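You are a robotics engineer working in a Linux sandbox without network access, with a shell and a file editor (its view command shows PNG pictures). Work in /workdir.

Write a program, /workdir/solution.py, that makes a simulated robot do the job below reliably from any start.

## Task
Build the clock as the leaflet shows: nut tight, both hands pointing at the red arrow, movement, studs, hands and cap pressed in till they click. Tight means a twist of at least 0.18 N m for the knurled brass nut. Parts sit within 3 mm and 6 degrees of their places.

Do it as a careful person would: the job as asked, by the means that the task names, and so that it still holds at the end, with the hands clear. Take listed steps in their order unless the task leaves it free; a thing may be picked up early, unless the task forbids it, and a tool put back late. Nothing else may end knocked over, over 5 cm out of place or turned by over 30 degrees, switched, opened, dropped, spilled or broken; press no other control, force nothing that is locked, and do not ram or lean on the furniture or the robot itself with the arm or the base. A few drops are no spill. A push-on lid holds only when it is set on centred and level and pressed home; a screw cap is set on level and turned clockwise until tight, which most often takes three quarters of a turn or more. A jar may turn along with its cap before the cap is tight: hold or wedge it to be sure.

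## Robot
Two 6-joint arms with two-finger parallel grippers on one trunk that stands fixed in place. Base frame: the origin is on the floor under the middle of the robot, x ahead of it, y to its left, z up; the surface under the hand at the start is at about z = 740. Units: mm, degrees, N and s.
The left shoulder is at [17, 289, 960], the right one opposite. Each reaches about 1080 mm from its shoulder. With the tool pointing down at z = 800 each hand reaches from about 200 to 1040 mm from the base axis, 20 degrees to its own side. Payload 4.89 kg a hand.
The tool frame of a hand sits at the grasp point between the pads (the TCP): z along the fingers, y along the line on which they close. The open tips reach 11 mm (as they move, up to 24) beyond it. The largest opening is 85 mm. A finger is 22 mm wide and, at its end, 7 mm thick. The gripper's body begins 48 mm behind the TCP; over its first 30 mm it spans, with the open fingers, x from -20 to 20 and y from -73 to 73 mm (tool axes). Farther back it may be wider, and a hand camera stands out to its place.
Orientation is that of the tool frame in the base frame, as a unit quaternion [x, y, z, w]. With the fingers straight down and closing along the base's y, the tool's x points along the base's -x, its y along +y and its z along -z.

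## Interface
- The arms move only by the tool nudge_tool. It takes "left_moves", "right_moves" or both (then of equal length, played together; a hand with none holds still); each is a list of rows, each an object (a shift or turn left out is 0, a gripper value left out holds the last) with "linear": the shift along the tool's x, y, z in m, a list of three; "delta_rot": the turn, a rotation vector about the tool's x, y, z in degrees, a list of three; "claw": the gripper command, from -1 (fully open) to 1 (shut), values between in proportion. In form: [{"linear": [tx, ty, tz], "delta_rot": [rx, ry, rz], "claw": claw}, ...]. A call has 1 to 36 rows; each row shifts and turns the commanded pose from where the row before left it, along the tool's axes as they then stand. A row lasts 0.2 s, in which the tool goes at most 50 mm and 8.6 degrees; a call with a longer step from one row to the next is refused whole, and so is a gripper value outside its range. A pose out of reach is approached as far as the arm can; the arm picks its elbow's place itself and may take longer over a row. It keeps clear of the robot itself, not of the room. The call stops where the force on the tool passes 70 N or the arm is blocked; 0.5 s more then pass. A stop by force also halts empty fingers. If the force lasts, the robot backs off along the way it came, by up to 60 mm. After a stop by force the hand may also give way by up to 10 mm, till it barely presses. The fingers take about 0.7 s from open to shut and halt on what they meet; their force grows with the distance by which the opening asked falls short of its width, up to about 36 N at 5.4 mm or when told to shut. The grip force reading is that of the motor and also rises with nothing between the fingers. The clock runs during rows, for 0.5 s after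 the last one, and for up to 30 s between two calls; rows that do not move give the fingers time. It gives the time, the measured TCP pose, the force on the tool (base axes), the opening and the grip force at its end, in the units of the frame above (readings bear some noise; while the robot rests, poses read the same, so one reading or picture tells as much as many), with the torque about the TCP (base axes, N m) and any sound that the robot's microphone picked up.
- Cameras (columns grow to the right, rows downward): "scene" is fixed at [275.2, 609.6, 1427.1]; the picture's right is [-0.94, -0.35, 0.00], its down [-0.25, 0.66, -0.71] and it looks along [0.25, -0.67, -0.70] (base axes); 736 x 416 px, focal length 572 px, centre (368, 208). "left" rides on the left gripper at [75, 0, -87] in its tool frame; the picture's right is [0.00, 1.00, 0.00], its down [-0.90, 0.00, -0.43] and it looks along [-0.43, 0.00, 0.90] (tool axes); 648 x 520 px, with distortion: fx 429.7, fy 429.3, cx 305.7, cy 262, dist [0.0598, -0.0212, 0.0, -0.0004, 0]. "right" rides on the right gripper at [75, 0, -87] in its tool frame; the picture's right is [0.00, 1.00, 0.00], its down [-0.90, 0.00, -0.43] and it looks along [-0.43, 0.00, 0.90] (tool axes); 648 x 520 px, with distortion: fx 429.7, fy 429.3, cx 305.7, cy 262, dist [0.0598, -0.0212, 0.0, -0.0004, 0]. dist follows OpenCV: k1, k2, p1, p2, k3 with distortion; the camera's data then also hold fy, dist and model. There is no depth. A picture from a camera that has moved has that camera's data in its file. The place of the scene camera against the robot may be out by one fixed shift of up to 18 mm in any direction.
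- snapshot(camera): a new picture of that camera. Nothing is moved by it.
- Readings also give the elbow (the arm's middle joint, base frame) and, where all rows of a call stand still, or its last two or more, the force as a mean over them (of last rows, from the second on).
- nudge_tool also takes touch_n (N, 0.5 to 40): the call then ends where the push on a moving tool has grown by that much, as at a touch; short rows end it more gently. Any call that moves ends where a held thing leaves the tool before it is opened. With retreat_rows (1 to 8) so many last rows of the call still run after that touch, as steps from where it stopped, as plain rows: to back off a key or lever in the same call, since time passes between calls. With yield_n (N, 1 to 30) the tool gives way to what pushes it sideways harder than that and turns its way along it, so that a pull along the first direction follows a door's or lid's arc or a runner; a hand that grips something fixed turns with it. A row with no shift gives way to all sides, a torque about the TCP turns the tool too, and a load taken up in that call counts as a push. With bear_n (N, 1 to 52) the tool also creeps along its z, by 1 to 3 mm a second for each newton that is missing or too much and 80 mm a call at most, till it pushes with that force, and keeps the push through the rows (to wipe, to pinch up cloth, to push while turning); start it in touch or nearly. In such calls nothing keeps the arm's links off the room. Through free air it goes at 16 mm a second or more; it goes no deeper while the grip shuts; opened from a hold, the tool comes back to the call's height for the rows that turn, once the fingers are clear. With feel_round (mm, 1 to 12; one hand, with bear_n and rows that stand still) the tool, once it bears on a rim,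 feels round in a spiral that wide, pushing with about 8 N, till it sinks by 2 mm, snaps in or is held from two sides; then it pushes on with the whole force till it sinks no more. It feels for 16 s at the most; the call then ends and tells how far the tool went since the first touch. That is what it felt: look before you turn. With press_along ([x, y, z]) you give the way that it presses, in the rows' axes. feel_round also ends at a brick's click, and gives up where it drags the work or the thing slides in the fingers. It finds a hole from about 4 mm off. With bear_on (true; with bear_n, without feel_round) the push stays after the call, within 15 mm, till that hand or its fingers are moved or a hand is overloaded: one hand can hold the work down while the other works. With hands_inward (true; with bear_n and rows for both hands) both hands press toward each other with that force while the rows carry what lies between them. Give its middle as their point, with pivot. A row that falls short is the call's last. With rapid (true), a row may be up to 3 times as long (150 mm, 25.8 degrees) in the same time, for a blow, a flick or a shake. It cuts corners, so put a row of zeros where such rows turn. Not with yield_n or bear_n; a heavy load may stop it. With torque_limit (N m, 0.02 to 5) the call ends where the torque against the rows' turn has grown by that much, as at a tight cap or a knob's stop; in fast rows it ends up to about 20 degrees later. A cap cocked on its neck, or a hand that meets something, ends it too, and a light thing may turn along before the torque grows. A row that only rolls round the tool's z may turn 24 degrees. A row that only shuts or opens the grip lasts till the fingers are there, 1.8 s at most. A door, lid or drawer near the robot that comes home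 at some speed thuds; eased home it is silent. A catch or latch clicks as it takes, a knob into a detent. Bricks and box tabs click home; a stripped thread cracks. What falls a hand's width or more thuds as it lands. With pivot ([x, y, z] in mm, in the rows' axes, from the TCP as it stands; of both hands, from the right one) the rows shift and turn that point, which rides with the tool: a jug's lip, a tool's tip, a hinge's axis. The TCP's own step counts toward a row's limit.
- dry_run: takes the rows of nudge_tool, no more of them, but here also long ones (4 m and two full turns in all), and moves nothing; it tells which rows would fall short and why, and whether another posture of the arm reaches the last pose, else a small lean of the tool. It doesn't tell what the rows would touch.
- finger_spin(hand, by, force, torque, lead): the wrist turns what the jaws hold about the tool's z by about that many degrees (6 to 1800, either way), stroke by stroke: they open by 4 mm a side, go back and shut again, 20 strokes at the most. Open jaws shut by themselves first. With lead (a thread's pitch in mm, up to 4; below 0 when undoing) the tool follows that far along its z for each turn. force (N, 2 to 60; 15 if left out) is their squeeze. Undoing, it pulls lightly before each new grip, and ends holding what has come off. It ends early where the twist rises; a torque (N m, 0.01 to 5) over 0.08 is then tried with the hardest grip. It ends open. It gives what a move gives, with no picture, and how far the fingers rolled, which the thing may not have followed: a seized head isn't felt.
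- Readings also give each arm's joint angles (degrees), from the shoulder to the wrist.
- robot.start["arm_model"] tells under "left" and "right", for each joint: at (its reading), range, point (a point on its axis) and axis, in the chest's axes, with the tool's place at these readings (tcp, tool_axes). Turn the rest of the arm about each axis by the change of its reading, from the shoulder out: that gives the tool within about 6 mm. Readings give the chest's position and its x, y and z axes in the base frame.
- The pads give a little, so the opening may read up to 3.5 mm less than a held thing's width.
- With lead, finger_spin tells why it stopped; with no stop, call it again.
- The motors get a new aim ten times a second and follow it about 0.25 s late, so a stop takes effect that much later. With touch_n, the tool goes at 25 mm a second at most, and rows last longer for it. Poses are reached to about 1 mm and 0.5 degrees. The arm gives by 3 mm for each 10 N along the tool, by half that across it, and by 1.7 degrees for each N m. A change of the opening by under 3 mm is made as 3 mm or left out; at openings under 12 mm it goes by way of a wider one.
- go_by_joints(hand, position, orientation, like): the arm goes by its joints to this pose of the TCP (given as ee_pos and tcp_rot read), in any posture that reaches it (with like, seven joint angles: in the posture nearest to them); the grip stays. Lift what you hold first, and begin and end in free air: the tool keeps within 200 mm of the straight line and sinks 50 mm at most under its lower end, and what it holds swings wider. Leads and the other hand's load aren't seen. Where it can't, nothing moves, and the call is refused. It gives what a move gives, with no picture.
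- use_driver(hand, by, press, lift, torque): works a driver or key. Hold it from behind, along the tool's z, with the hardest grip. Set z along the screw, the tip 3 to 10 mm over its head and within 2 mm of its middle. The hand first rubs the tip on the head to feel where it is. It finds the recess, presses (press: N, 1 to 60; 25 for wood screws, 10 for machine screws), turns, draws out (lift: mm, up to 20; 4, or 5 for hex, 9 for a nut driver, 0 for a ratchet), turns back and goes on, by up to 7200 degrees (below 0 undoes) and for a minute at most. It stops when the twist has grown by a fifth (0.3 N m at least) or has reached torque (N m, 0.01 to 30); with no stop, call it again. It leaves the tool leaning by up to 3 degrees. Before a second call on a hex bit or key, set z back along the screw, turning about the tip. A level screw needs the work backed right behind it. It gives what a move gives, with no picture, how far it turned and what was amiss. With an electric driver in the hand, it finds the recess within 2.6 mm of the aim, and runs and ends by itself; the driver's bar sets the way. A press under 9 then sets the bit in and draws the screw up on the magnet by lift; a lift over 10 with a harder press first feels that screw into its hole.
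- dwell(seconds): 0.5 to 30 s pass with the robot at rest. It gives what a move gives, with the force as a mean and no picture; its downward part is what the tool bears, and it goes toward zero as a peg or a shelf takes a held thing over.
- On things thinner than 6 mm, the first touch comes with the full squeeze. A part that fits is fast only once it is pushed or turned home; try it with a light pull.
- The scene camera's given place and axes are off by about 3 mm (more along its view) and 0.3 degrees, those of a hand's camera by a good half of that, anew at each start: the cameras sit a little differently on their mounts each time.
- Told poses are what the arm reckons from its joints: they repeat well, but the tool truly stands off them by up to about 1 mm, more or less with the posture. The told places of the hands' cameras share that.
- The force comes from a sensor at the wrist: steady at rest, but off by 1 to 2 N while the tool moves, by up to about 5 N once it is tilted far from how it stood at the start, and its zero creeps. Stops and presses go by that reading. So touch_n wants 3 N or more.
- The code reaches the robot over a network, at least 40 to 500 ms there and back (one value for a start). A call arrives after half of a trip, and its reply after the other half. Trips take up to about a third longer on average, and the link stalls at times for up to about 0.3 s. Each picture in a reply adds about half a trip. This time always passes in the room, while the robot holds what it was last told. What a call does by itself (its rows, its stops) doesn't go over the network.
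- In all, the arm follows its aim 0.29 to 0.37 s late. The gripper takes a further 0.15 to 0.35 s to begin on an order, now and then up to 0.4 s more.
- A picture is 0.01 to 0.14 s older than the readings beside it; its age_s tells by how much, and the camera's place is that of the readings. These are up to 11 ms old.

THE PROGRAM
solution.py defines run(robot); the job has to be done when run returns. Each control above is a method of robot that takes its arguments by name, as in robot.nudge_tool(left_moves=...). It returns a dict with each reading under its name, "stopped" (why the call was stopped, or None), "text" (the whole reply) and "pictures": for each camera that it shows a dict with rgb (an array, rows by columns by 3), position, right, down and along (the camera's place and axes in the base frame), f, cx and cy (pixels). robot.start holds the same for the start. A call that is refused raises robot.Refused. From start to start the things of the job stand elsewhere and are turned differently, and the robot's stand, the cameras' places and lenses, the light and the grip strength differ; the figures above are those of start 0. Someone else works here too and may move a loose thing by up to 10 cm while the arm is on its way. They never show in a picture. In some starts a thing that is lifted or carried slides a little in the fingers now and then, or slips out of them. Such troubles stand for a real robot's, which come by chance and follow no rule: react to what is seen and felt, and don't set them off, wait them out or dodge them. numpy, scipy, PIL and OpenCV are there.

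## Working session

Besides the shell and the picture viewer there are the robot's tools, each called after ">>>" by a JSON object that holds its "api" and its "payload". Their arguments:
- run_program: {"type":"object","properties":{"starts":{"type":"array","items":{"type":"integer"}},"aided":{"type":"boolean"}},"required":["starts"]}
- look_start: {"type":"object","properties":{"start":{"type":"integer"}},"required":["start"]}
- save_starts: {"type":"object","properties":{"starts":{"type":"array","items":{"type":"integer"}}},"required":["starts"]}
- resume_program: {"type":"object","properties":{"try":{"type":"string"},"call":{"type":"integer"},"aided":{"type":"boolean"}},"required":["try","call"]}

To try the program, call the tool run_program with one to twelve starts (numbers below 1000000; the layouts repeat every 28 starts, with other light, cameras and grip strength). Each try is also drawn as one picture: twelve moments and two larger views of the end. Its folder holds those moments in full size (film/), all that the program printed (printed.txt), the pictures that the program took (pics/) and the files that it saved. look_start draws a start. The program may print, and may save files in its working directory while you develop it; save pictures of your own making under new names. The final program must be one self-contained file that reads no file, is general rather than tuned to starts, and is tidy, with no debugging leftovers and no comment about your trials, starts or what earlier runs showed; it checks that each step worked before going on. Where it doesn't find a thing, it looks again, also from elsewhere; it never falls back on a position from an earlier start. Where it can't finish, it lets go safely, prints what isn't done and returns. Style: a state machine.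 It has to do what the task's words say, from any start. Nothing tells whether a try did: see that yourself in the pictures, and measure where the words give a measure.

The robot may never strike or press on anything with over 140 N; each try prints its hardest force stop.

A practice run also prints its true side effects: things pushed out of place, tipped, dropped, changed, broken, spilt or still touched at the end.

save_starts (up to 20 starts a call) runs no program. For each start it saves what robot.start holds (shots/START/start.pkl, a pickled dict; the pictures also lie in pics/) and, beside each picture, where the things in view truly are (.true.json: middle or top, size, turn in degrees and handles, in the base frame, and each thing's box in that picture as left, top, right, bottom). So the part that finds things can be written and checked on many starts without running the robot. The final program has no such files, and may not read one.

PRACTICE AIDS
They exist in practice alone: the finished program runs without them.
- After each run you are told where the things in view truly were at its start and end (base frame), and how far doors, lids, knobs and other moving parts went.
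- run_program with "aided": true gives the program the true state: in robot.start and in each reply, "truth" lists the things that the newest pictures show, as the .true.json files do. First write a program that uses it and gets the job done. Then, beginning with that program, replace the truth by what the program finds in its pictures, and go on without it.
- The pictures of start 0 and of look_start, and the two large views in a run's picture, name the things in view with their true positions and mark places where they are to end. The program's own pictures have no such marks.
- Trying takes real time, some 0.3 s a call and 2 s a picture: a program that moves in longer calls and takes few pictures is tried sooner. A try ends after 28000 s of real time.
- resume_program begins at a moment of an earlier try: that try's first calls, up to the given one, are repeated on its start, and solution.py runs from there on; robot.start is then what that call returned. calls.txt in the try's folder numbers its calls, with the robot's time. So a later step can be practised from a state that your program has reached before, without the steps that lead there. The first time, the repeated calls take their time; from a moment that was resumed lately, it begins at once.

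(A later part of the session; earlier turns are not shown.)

```bash
cd /workdir; ls; wc -l src/*; cat build.sh; cat src/a_geometry.py src/b_vision.py
```

```text
__pycache__
base.py
build.sh
cam.py
cl.py
dev.py
e1.py
ed.py
exp
fix0left.pkl
ih.py
kin.py
lg.py
mont.py
nt.sh
om.py
pics
plan.py
pu.py
runs
shots
show.py
solution.py
src
start0
sv.py
t.py
tab.py
tr.sh
v
  335 src/a_geometry.py
  327 src/b_vision.py
  140 src/c_dial.py
  258 src/d_bench.py
  246 src/e_motion.py
  272 src/f_plans.py
  430 src/g_job.py
   57 src/z_dev.py
 2065 total
#!/bin/bash
# build.sh [extra files]: dev build (RES="run call" replays a log first); build.sh final: without the harness
cd /workdir
if [ "$1" = final ]; then cat src/[a-y]*.py > solution.py; else cat src/[a-y]*.py "$@" src/z_dev.py > solution.py; fi
if [ -n "$RES" ]; then set -- $RES; sed -i "s/^_RESUME = None/_RESUME = ('$1', $2)/" solution.py; fi
python3 -m py_compile solution.py
"""Builds the resin clock in the order of its leaflet.

Lengths are in mm and angles in degrees, in the base frame unless said otherwise.
A pose is a 4 x 4 matrix. A part's z axis points up when it sits in the clock,
and its x axis then points at the dial's red arrow.
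"""
import itertools
from collections import namedtuple
from dataclasses import dataclass
from enum import Enum, auto
from functools import cached_property, lru_cache

import cv2
import numpy as np
from scipy.optimize import least_squares
from scipy.spatial import ConvexHull
from scipy.spatial.transform import Rotation

X, Y, Z = np.eye(3)
TABLE = 740.0
HANDS = ("left", "right")
SIDE = {"left": 1.0, "right": -1.0}
OTHER = {"left": "right", "right": "left"}


# ---------------------------------------------------------------- geometry

def unit(v):
    return np.asarray(v, float) / np.linalg.norm(v)


def turn(axis, degrees):
    return cv2.Rodrigues(np.asarray(axis, float) * np.radians(degrees))[0]


def turn_vector(matrix):
    return Rotation.from_matrix(matrix).as_rotvec(degrees=True)


def angle_between(a, b):
    return float(np.degrees(np.arccos(np.clip(unit(a) @ unit(b), -1, 1))))


def wrapped(degrees):
    return (degrees + 180.0) % 360.0 - 180.0


def heading(degrees):
    return np.array([np.cos(np.radians(degrees)), np.sin(np.radians(degrees)), 0.0])


def bearing(v):
    return float(np.degrees(np.arctan2(v[1], v[0])))


def frame(z, x):
    """The axes with this z, and with x as near to the given one as can be."""
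    z = unit(z)
    x = unit(x - z * (z @ x))
    return np.column_stack([x, np.cross(z, x), z])


def pose(position=(0, 0, 0), axes=None):
    out = np.eye(4)
    out[:3, 3] = position
    if axes is not None:
        out[:3, :3] = axes
    return out


def shifted(at, by):
    return pose(at[:3, 3] + by, at[:3, :3])


def carry(at, points):
    return np.asarray(points, float) @ at[:3, :3].T + at[:3, 3]


def inverse(at):
    return pose(-at[:3, :3].T @ at[:3, 3], at[:3, :3].T)


def level_distance(a, b):
    return float(np.hypot(a[0] - b[0], a[1] - b[1]))


def laid_on(own, seen, weights):
    """The pose on the table that brings its own points nearest to the places where they are seen."""
    own, seen = (np.array([complex(*point[:2]) for point in points]) for points in (own, seen))
    own_middle, seen_middle = np.average(own, weights=weights), np.average(seen, weights=weights)
    angle = np.angle(np.sum(weights * (seen - seen_middle) * np.conj(own - own_middle)))
    origin = seen_middle - own_middle * np.exp(1j * angle)
    return pose((origin.real, origin.imag, TABLE), turn(Z, np.degrees(angle)))


def lathe(*profile, sides=32):
    """Corner points of a convex turned piece with this (radius, z) profile."""
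    a = np.linspace(0, 2 * np.pi, sides, endpoint=False)
    return np.vstack([np.column_stack([r * np.cos(a), r * np.sin(a), np.full(sides, z)])
                      for r, z in profile])


def prism(outline, *levels):
    return np.array([(x, y, z) for z in levels for x, y in outline], float)


def block(xs, ys, zs):
    return np.array(list(itertools.product(xs, ys, zs)), float)


def face_planes(points):
    equations = ConvexHull(points).equations
    return equations[np.unique(equations.round(2), axis=0, return_index=True)[1]]


class Solid:
    """A convex body that may stand in the way of the fingers or of a camera."""

    def __init__(self, points):
        self.points = points
        self.low, self.high = points.min(0), points.max(0)

    @cached_property
    def faces(self):
        return face_planes(self.points)

    @cached_property
    def column(self):
        """The faces of the body together with all the room under it."""
        return face_planes(np.vstack([self.points, self.points * (1, 1, 0)]))

    def clearance(self, points, enough):
        """How far the nearest point stays from the body and the room under it, up to enough."""
        near = (points < self.high + enough).all(1) & (points[:, :2] > self.low[:2] - enough).all(1)
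        if not near.any():
            return enough
        return min(enough, float((points[near] @ self.column[:, :3].T + self.column[:, 3]).max(1).min()))

    def crossed(self, eye, ends):
        """Which of the lines from the eye to the ends pass through the body."""
        at_eye = self.faces[:, :3] @ eye + self.faces[:, 3]
        rates = (ends - eye) @ self.faces[:, :3].T
        shares = -at_eye / np.where(rates == 0, 1e-9, rates)
        return np.where(rates < 0, shares, 0).max(1) < np.where(rates >= 0, shares, 1).min(1).clip(max=1)


def clearance(points, solids, enough):
    return min([enough, points[:, 2].min() - TABLE] + [solid.clearance(points, enough) for solid in solids])


# ---------------------------------------------------------------- the kit

DIAL_RADIUS, DIAL_HEIGHT = 95.0, 16.0
HOLE_RING, HOLE_CHAMFER = 77.0, 1.2
HEAD, PIN = 12.0, 8.0
BUSH_TOP, SPINDLE_TOP = 39.0, 59.0
WASHER_BORE = 10.4
CASE_OUTLINE = [(18, -6), (18, 6), (6, 18), (-14, 18), (-18, 14), (-18, -14), (-14, -18), (6, -18)]


@dataclass(frozen=True, eq=False)
class Kind:
    """One sort of part. Its levels are taken along its own z axis."""
    name: str
    colour: str
    pieces: tuple           # convex, the main one first
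    width: float            # of the round piece that it is set in by
    tips: tuple             # levels on it that the finger tips may reach, the best first
    seat: float             # its level over the dial's foot in the finished clock
    straddle: float         # the opening at which the finger tips bear on its top
    handle: float = None    # the level up to which a hand covers it that passes it on
    pin: float = 0.0
    clicks: bool = True
    keyed: bool = False

    @cached_property
    def points(self):
        return np.vstack(self.pieces)

    @cached_property
    def top(self):
        return float(self.pieces[0][:, 2].max())

    @cached_property
    def middle(self):
        return self.top / 2

    @cached_property
    def radius(self):
        return float(np.hypot(*self.pieces[0][:, :2].T).max())

    @cached_property
    def size(self):
        return float(np.linalg.norm(self.points - Z * self.middle, axis=1).max())


def stud(name, colour, width, pin):
    r, p = width / 2, pin / 2
    pieces = (lathe((r - 0.3, 0), (r, 0.4), (r, HEAD - 1.5), (r - 1.2, HEAD), sides=24),
              lathe((p, 0), (p, 0.8 - PIN), (p - 0.7, -PIN), sides=16))
    return Kind(name, colour, pieces, width, (2.5,), DIAL_HEIGHT, 0.0, handle=-1.5, pin=pin)


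def clock_hand(name, width, blade, length, seat, straddle):
    tip = [(length - blade / 2 + blade / 2 * np.cos(a), blade / 2 * np.sin(a))
           for a in np.linspace(-np.pi / 2, np.pi / 2, 9)]
    pieces = (lathe((width / 2, 0), (width / 2, 7), sides=24),
              prism([(0, blade / 2), (0, -blade / 2)] + tip, 2, 4.8))
    return Kind(name, "dark", pieces, width, (1.5,), seat, straddle, keyed=True)


MOVEMENT = Kind("movement", "works",
                (prism(CASE_OUTLINE, 0.2, 16), lathe((4.4, 16), (4.4, 32), sides=16),
                 lathe((2.1, 39.5), (2.1, 52), sides=12)),
                9.0, (19.0,), 7.0, 14.0, handle=14.0, keyed=True)
COVER = Kind("cover", "yellow", (lathe((28.5, 0), (28.5, 9.2), (27.7, 10), sides=48),),
             57.0, (2.5,), 17.0, 24.0, clicks=False)
WASHER = Kind("washer", "steel", (lathe((12, 0), (12, 3)),), 24.0, (-3.0, 0.7), 27.0, 14.0, clicks=False)
NUT = Kind("nut", "brass", (lathe((14, 0), (14, 8)),), 28.0, (1.5,), 30.0, 16.0, clicks=False)
TEAL = stud("teal stud", "teal", 21.0, 8.6)
ORANGE = stud("orange stud", "orange", 15.6, 6.3)
HOUR = clock_hand("hour hand", 17.0, 10.0, 45.5, 38.5, 10.0)
MINUTE = clock_hand("minute hand", 14.2, 8.0, 66.0, 46.5, 7.0)
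CAP = Kind("cap", "red", (lathe((7.8, 0), (7.8, 11.5), (6.6, 13), sides=24),),
           15.6, (2.0,), 53.5, 0.0, handle=5.0)
KINDS = (COVER, MOVEMENT, TEAL, ORANGE, CAP, NUT, HOUR, MINUTE, WASHER)


@dataclass(eq=False)
class Part:
    kind: Kind
    pose: np.ndarray
    misfit: float = 0.0

    @property
    def middle(self):
        return carry(self.pose, Z * self.kind.middle)

    @property
    def axis(self):
        return self.pose[:3, 2]

    @property
    def tilt(self):
        return angle_between(self.axis, Z)

    @property
    def points(self):
        return carry(self.pose, self.kind.points)

    @property
    def pieces(self):
        return [carry(self.pose, piece) for piece in self.kind.pieces]

    @cached_property
    def solids(self):
        return [Solid(piece) for piece in self.pieces]


def hole_places(dial):
    """The twelve stud holes at the dial's top, clockwise from the arrow."""
    return carry(dial, [HOLE_RING * heading(-30 * k) + DIAL_HEIGHT * Z for k in range(12)])


def hole_kind(k):
    return TEAL if k % 3 == 0 else ORANGE


class Step(namedtuple("Step", "kind hole", defaults=(None,))):
    """One part of the leaflet: on the spindle, or in a stud hole."""

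    def seat(self, dial):
        place = 0 * Z if self.hole is None else HOLE_RING * heading(-30 * self.hole)
        return dial @ pose(place + self.kind.seat * Z)

    @property
    def entry(self):
        """How far over its seat the part may first touch something."""
        if self.hole is not None:
            return PIN
        return DIAL_HEIGHT - MOVEMENT.seat if self.kind is MOVEMENT else SPINDLE_TOP - self.kind.seat

    def __str__(self):
        return self.kind.name + ("" if self.hole is None else f" at {self.hole or 12} o'clock")


LEAFLET = ([Step(kind) for kind in (MOVEMENT, COVER, WASHER, NUT)]
           + [Step(kind, k) for kind in (TEAL, ORANGE) for k in range(12) if hole_kind(k) is kind]
           + [Step(kind) for kind in (HOUR, MINUTE, CAP)])


# ---------------------------------------------------------------- the gripper

CAMERA_PLACE, CAMERA_AXIS = np.array([75.0, 0.0, -87.0]), unit([-0.43, 0.0, 0.9])
FINGER_HALF_WIDTH = 11.0
FULL_GAP = 85.0


def tip_reach(gap):
    """How far the finger tips stand beyond the TCP at this opening."""
    return float(np.sqrt(57.15 ** 2 - (gap / 2 - 6) ** 2) - 32.85)


def finger_pieces(gap):
    """Convex pieces that cover the fingers, in tool axes; each has its far face's corners first."""
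    tip, g = tip_reach(gap), gap / 2

    def face(half_width, inner, outer, z):
        return block((-half_width, half_width), (inner, outer), (z,))

    pad = np.vstack([face(11, g, g + 7.2, tip), face(11, g, g + 7.2, tip - 38)])
    back = np.vstack([face(8, g + 5, g + 14.5, tip - 4), face(14, g + 1, g + 20, tip - 36)])
    links = np.vstack([face(14, g + 1, g + 42, tip - 36), face(20, min(g, 8), 80, -52)])
    return [piece * (1, sign, 1) for sign in (1, -1) for piece in (pad, back, links)]


def skin(corners, counts):
    """A net of points on the faces of a piece with eight corners."""
    shares = np.array(list(itertools.product(*(np.linspace(0, 1, n) for n in counts))))
    shares = shares[((shares == 0) | (shares == 1)).any(1)]
    weights = [np.prod(np.where(corner, shares, 1 - shares), axis=1) for corner in block(*[(0, 1)] * 3)]
    return np.transpose(weights) @ corners


@lru_cache(maxsize=None)
def gripper_points(gap):
    """Points on the fingers, the gripper's body and its camera, in tool axes."""
    fingers = [skin(piece, counts) for piece, counts in zip(finger_pieces(gap), [(7, 7, 2), (7, 5, 3), (3, 3, 6)] * 2)]
    camera = skin(block((-25, 25), (-28, 28), (-25, 22)) + CAMERA_PLACE, (4, 4, 3))
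    return np.vstack(fingers + [camera, lathe((42, -75), (45, -120), (50, -180), sides=12)])


def tool_axes(yaw, lean=0.0):
    """Fingers down, the camera behind them as seen along the yaw, the tips leaning ahead."""
    return turn(Z, yaw) @ turn(Y, -lean) @ np.diag([-1.0, 1.0, -1.0])


# ---------------------------------------------------------------- pictures

def log_colours(rgb):
    """Redness, yellowness and lightness of each pixel; the first two don't change in shade."""
    r, g, b = np.moveaxis(np.log(rgb + 4.0), -1, 0)
    return np.stack([r - g, g - b, g])


def least(*terms):
    return np.minimum.reduce(terms)


def darkness(red, yellow, light):
    return least(-0.42 - light - red, -0.45 - 0.35 * (light + red) - 2.2 * yellow,
                 0.25 - np.abs(red + 0.15), yellow + 0.65)


# Each rule is positive on its colour; the arguments are taken against the table's wood.
COLOURS = {
    "teal": lambda red, yellow, light: -0.40 - red,
    "orange": lambda red, yellow, light: least(red - 0.25, yellow + 0.07, 0.22 + 0.55 * red - yellow),
    "red": lambda red, yellow, light: least(red - 0.42, 0.02 - yellow + 0.08 * red),
    "yellow": lambda red, yellow, light: least(yellow - 0.15, 0.05 + 0.6 * yellow - red),
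    "brass": lambda red, yellow, light: least(yellow - 0.22, 0.6 * yellow - 0.05 - red),
    "steel": lambda red, yellow, light: least(-0.10 - yellow - 0.5 * red, 0.35 - np.abs(red)),
    "pale": lambda red, yellow, light: least(-0.15 - yellow, red + 0.35, light + 0.55),
    "wood": lambda red, yellow, light: least(0.1 - np.abs(red), 0.13 - np.abs(yellow), light + 0.45),
    "hole": lambda red, yellow, light: -0.8 - light,
    "dark": darkness,
    "works": lambda red, yellow, light: np.maximum.reduce([
        darkness(red, yellow, light), least(-0.95 - light, 0.3 - red), least(yellow - 0.2, 0.9 * yellow - red)]),
}


def fill_holes(mask, largest):
    for contour in cv2.findContours(mask, cv2.RETR_LIST, cv2.CHAIN_APPROX_SIMPLE)[0]:
        if 0 < cv2.contourArea(contour, True) < largest:
            cv2.drawContours(mask, [contour], -1, 1, -1)
    return mask


class View:
    """One picture of a hand's camera, freed of distortion, with the place it was taken from."""

    def __init__(self, picture, hand, tool, gap, wood=None):
        self.hand, self.tool, self.gap = hand, tool, gap
        self.lens = np.array([[picture["f"], 0, picture["cx"]],
                              [0, picture["fy"], picture["cy"]], [0, 0, 1.0]])
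        rgb = cv2.undistort(np.ascontiguousarray(picture["rgb"]), self.lens,
                            np.array(picture["dist"], float))
        self.rgb = cv2.GaussianBlur(rgb.astype(np.float32), (0, 0), 0.7)
< truncated lines 436-440 >
...None else wood
        self.scores = {}

    def correct(self, fix):
        """Applies the error of the camera's mount: a shift in tool axes and a turn of its own."""
        self.position = self.told[:3, 3] + self.tool[:3, :3] @ fix[:3]
        self.axes = self.told[:3, :3] @ turn(fix[3:], 1.0)
        self.matrix = self.lens @ self.axes.T

    def clear_pixels(self, margin):
        """The pixels that lie within the picture and that the fingers don't cover."""
        frame_ = np.ones(self.rgb.shape[:2], np.uint8)
        frame_[8:-8, 9:-9] = 0
        return (frame_ | self.paint([carry(self.tool, piece) for piece in finger_pieces(self.gap)], margin)) == 0

    @cached_property
    def clear(self):
        return self.clear_pixels(4)

    def project(self, points):
        p = (np.asarray(points, float) - self.position) @ self.matrix.T
        return p[..., :2] / np.maximum(p[..., 2:], 1.0)

    def on_level(self, pixel, z):
        ray = np.linalg.solve(self.matrix, [pixel[0], pixel[1], 1.0])
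        return self.position + ray * (z - self.position[2]) / min(ray[2], -0.05)

    def pixel_size(self, point):
        return max(float((point - self.position) @ self.axes[:, 2]), 1.0) / self.lens[0, 0]

    def sample(self, image, points):
        u, v = np.moveaxis(np.rint(self.project(points)).astype(int), -1, 0)
        return image[np.clip(v, 0, image.shape[0] - 1), np.clip(u, 0, image.shape[1] - 1)]

    def sees(self, points):
        return self.sample(self.clear, points)

    def paint(self, pieces, margin):
        """The pixels that these convex pieces cover, and so many more round them."""
        canvas = np.zeros(self.rgb.shape[:2], np.uint8)
        for piece in pieces:
            hull = cv2.convexHull(np.clip(self.project(piece), -4000, 4000).astype(np.float32))
            cv2.fillConvexPoly(canvas, np.rint(hull * 16).astype(np.int32), 1, shift=4)
        return cv2.dilate(canvas, np.ones((2 * margin + 1,) * 2, np.uint8))

    def score(self, colour):
        if colour not in self.scores:
            against_wood = self.logs - self.wood[:, None, None]
            self.scores[colour] = COLOURS[colour](*against_wood).astype(np.float32)
        return self.scores[colour]

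    def mask(self, colour):
        return ((self.score(colour) > 0) & self.clear).astype(np.uint8)

    def flatten(self, image, corner, size, step):
        """The image as it lies on the level of corner, with columns along x and rows along y."""
        to_pixels = self.matrix @ np.column_stack([X * step, Y * step, corner - self.position])
        return cv2.warpPerspective(image, to_pixels, size, flags=cv2.INTER_LINEAR | cv2.WARP_INVERSE_MAP)

    def blobs(self, colour, z):
        """Place on level z and area of each patch of this colour."""
        mask = cv2.morphologyEx(self.mask(colour), cv2.MORPH_OPEN, np.ones((3, 3), np.uint8))
        for contour in cv2.findContours(mask, cv2.RETR_CCOMP, cv2.CHAIN_APPROX_NONE)[0]:
            m = cv2.moments(contour)
            if m["m00"] > 12 and cv2.contourArea(contour, True) < 0:
                place = self.on_level((m["m10"] / m["m00"], m["m01"] / m["m00"]), z)
                yield place, (m["m00"] + 0.5 * len(contour)) * self.pixel_size(place) ** 2

    def washers(self, centre, reach):
        """Places of washers on the level of centre, the clearest first. They mirror all, so only their rims tell."""
        step = max(0.4, 0.8 * self.pixel_size(centre))
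        corner, size, half = centre - reach * (X + Y), (int(2 * reach / step),) * 2, int(14 / step)
        along_y, along_x = np.gradient(self.flatten(np.log(self.rgb + 4.0), corner, size, step), step, axis=(0, 1))
        edges = ((along_x + 1j * along_y) ** 2).sum(2)
        edges /= np.abs(edges) + 0.03 ** 2
        rows, columns = np.mgrid[-half:half + 1, -half:half + 1] * step
        rims = []
        for radius in (WASHER.radius, WASHER_BORE / 2):
            ring = np.exp(-((np.hypot(rows, columns) - radius) / 0.7) ** 2)
            ring = ring / ring.sum() * np.exp(2j * np.arctan2(rows, columns))
            rims.append(cv2.filter2D(edges.real, -1, ring.real) + cv2.filter2D(edges.imag, -1, ring.imag))
        match = (rims[0] + rims[1]) * (least(*rims) > 0.35)
        peaks = np.argwhere((match > 0) & (match >= cv2.dilate(match, np.ones((half, half)))))
        face = np.array([radius * heading(a) for radius in (7.0, 10.3) for a in range(0, 360, 20)])
        places = [corner + step * np.r_[column, row, 0] for row, column in sorted(peaks, key=lambda at: -match[tuple(at)])]
        return [place for place in places if (self.sample(self.score("steel"), place + face) > 0).mean() > 0.8]

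    def spots(self, kind):
        """The pixels at the middles of whole patches that have the colour, girth and length of this kind."""
        centre = self.on_level(self.lens[:2, 2], TABLE + 12)
        step = self.pixel_size(centre)
        if kind is WASHER:
            yield from (self.project(place) for place in self.washers(centre, 380 * step) if self.sees(place))
            return
        mask = fill_holes(cv2.medianBlur(self.mask(kind.colour), 3), 400 / step ** 2)
        depth = cv2.GaussianBlur(cv2.distanceTransform(mask, cv2.DIST_L2, 5), (0, 0), 1.5 / step)
        narrowest = kind.radius * (0.25 if kind is MOVEMENT else 0.45)
        peaks = depth >= cv2.dilate(depth, np.ones((2 * int(narrowest / step) + 3,) * 2, np.uint8))
        length = np.ptp(kind.points, axis=0).max()
        shortest, longest = (0.85, 1.16) if kind in (HOUR, MINUTE) else (0.6, 2.6 if kind.pin else 1.6)
        cut_off = cv2.dilate(1 - self.clear.astype(np.uint8), np.ones((5, 5), np.uint8)) > 0
        count, labels, boxes, _ = cv2.connectedComponentsWithStats(mask)
        for label in range(1, count):
            x, y, w, h, area = boxes[label]
            patch = labels[y:y + h, x:x + w] == label
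            hollow = np.median(self.score(kind.colour)[y:y + h, x:x + w][patch]) < 0.02
            if area * step ** 2 < narrowest ** 2 or hollow or cut_off[y:y + h, x:x + w][patch].any():
                continue
            hull = cv2.convexHull(cv2.findNonZero(patch.astype(np.uint8)))[:, 0] + (x, y)
            rim = np.float32([self.on_level(pixel, TABLE + 12)[:2] for pixel in hull])
            inner = depth[y:y + h, x:x + w] * patch
            girth = inner.max() * self.pixel_size(self.on_level((x + w / 2, y + h / 2), TABLE + 12))
            if narrowest < girth < 1.35 * kind.radius and shortest < 2 * cv2.minEnclosingCircle(rim)[1] / length < longest:
                tops = peaks[y:y + h, x:x + w] & (inner >= (0.75 if kind.pin else 1.0) * inner.max())
                yield from cv2.connectedComponentsWithStats(tops.astype(np.uint8))[3][1:] + (x, y)


def coverage(views, colour, corner, size, step):
    """For a grid on the level of corner: how many views show the colour there, and how many see it."""
    return (sum(view.flatten(view.mask(colour).astype(np.float32), corner, size, step) for view in views),
            sum(view.flatten(view.clear.astype(np.float32), corner, size, step) for view in views))


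# ---------------------------------------------------------------- fitting outlines

class EdgeMap:
    """Signed distance in mm to the edge of a colour, in the piece of a view round a point.

    The edge can't be seen behind the solids, nor next to the alike pieces, which have its colour.
    """

    def __init__(self, view, kind, point, solids=(), alike=()):
        reach = kind.size + 14
        self.view, self.step = view, view.pixel_size(point)
        bundle = point + np.vstack([0 * Z, reach * np.eye(3), -reach * np.eye(3)])
        self.solids = [solid for solid in solids if solid.crossed(view.position, bundle).any()
                       or solid.clearance(point[None], 2 * reach) < 2 * reach]
        self.blurred = view.paint(alike, 3) > 0
        half = int(min(reach / self.step * 1.3, 330)) + 6
        self.zoom = 3 if half < 60 else 2
        self.corner = np.rint(view.project(point)) - half
        window = np.array([[1 / self.zoom, 0, self.corner[0]], [0, 1 / self.zoom, self.corner[1]]])
        if kind is WASHER:
            top = point + kind.middle * Z
            score = view.paint([place - kind.top * Z + kind.points for place in view.washers(top, reach)[:1]], 0) - 0.6
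        else:
            score = view.score(kind.colour)
        score, clear = (cv2.warpAffine(np.float32(image), window, (2 * half * self.zoom,) * 2, borderValue=-1,
                                       flags=cv2.INTER_LINEAR | cv2.WARP_INVERSE_MAP) for image in (score, view.clear))
        mask = cv2.medianBlur((score > 0).astype(np.uint8), 5)
        mask |= fill_holes(mask & (clear > 0.5), 150 / (self.step / self.zoom) ** 2)
        outside = cv2.distanceTransform(1 - mask, cv2.DIST_L2, 5)
        inside = cv2.distanceTransform(mask, cv2.DIST_L2, 5)
        signed = np.clip(np.where(mask > 0, 0.5 - inside, outside - 0.5), -500, 500)
        self.field = cv2.GaussianBlur((signed * self.step / self.zoom).astype(np.float32), (0, 0), 1.0)

    def hidden(self, points):
        eye = self.view.position
        just_before = points + (eye - points) * 2.0 / np.linalg.norm(eye - points, axis=1, keepdims=True)
        return np.any([self.view.sample(self.blurred, points)]
                      + [solid.crossed(eye, just_before) for solid in self.solids], axis=0)

    def distance(self, points):
        at = ((self.view.project(points) - self.corner) * self.zoom).astype(np.float32)
        return cv2.remap(self.field, at[..., 0], at[..., 1], cv2.INTER_LINEAR,
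                         borderMode=cv2.BORDER_REPLICATE).astype(float)


def outline(view, pieces, spacing):
    """Points of the pieces that lie on their joint outline in the view."""
    hulls, rims = [], []
    for piece in pieces:
        pixels = view.project(piece)
        order = cv2.convexHull(pixels.astype(np.float32), returnPoints=False).ravel()
        ring = np.append(order, order[0])
        edges = np.diff(pixels[ring], axis=0)
        lengths = np.hypot(*edges.T) + 1e-9
        run = np.append(0, np.cumsum(lengths))
        marks = np.linspace(0, run[-1], max(8, int(run[-1] / spacing)), endpoint=False)
        rims.append(np.column_stack([np.interp(marks, run, piece[ring, i]) for i in range(3)]))
        normals = np.column_stack([edges[:, 1], -edges[:, 0]]) / lengths[:, None]
        hulls.append((normals, (normals * pixels[order]).sum(1)))
    kept = []
    for i, rim in enumerate(rims):
        pixels, free = view.project(rim), np.ones(len(rim), bool)
        for j, (normals, offsets) in enumerate(hulls):
            if j != i:
                free &= (pixels @ normals.T - offsets).max(1) > 0.5
        kept.append(rim[free])
    return np.vstack(kept)


def moved_by(at, pivot, change):
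    """The pose shifted by change[:3] and turned about the pivot by change[3:]."""
    spin = turn(change[3:], 1.0)
    return pose(pivot + change[:3] + spin @ (at[:3, 3] - pivot), spin @ at[:3, :3])


def freedoms(shifts=(), turns=()):
    """Rows of six numbers: the shifts and turns by which a part is likely to be out."""
    return np.array([np.r_[s, 0, 0, 0] for s in shifts] + [np.r_[0, 0, 0, t] for t in turns])


def fit_outline(part, maps, freedom, rounds=10):
    """Moves the part till its outline lies on the edges in the maps, which blur may have swollen a little.

    The result's misfit runs from 0 (all of the outline found) to 1 (none of it).
    """
    kind, pivot = part.kind, part.middle
    probes = 0.3 / (np.linalg.norm(freedom[:, :3], axis=1) + np.linalg.norm(freedom[:, 3:], axis=1) * kind.size / 57)
    amounts, swell = np.zeros(len(freedom)), 0.0
    for i in range(rounds + 1):
        at = moved_by(part.pose, pivot, amounts @ freedom)
        pieces = Part(kind, at).pieces
        nearby = [np.eye(4)] + [moved_by(part.pose, pivot, amounts @ freedom + row * probe) @ inverse(at)
                                for row, probe in zip(freedom, probes) if i < rounds]
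        found, widths, in_view = [], [], 0
        for edges in maps:
            points = outline(edges.view, pieces, max(1.5, kind.size / 24 / edges.step))
            points = points[edges.view.sees(points)]
            in_view += len(points)
            points = points[~edges.hidden(points)]
            if len(points):
                found.append(edges.distance(np.stack([carry(near, points) for near in nearby])))
                widths.append(np.full(len(points), 0.3 + 0.5 * edges.step))
        if sum(map(len, widths)) < 10:
            return Part(kind, at, 1.0)
        found, widths = np.hstack(found), np.concatenate(widths)
        errors = found[0] + swell * widths
        if i == rounds:
            loose = 2 * widths if rounds else 6 * widths
            missed = np.sum(errors ** 2 / (errors ** 2 + loose ** 2)) + 0.4 * (in_view - len(errors))
            return Part(kind, at, float(missed / in_view + 0.05 * swell ** 2))
        slopes = np.column_stack([(found[1:] - found[0]).T / probes, widths])
        soft = widths * max(1.0, 6.0 * 0.7 ** i)
        weights = 1 / (1 + (errors / soft) ** 2) / (3 * widths) ** 2
        stiffness = np.append(np.ones(len(amounts)), 4.0)
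        system = slopes.T @ (slopes * weights[:, None]) + np.diag(stiffness)
        change = np.linalg.solve(system, slopes.T @ (errors * weights) + stiffness * np.append(amounts, swell))
        amounts, swell = amounts - change[:-1], float(np.clip(swell - change[-1], -1, 1))


def resting_axes(kind):
    """The ways in which a part of this kind may rest, each as a list of axes that differ by their turn."""
    def tipped(tilt, step, rolls=(0,)):
        return [turn(Z, a) @ turn(Y, tilt) @ turn(Z, roll) for a in range(0, 360, step) for roll in rolls]

    if kind is MOVEMENT:
        return [tipped(0, 15)] + [tipped(90, 20, (roll,)) for roll in (0, 90, 180, 270, 45, -45)]
    if kind.keyed:
        return [tipped(0, 10)]
    if kind.pin:
        return [tipped(0, 360), tipped(180, 360), tipped(92, 30), tipped(58, 30)]
    return [tipped(0, 360)] + ([tipped(90, 30)] if kind is CAP else [])


def fit_resting(kind, view, pixel, levels, maps):
    """The pose that best explains the maps, for a part that shows at the pixel and rests on one of the levels."""
    slide = [8 * X, 8 * Y, (1.0 if len(maps) > 1 else 0.2) * Z]
    fits = []
    for ways in resting_axes(kind):
        depth = -((kind.points - Z * kind.middle) @ ways[0][2]).min()
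        for level in levels:
            middle = view.on_level(pixel, level + depth)
            guesses = [Part(kind, pose(middle - axes[:, 2] * kind.middle, axes)) for axes in ways]
            guesses.sort(key=lambda guess: fit_outline(guess, maps, freedoms(slide), 0).misfit)
            for guess in guesses[:1 + len(ways) // 8]:
                turns = [25 * Z] if len(ways) > 1 else []
                fits.append(fit_outline(guess, maps, freedoms(slide, turns), 8))
    return min(fits, key=lambda fit: fit.misfit)
```

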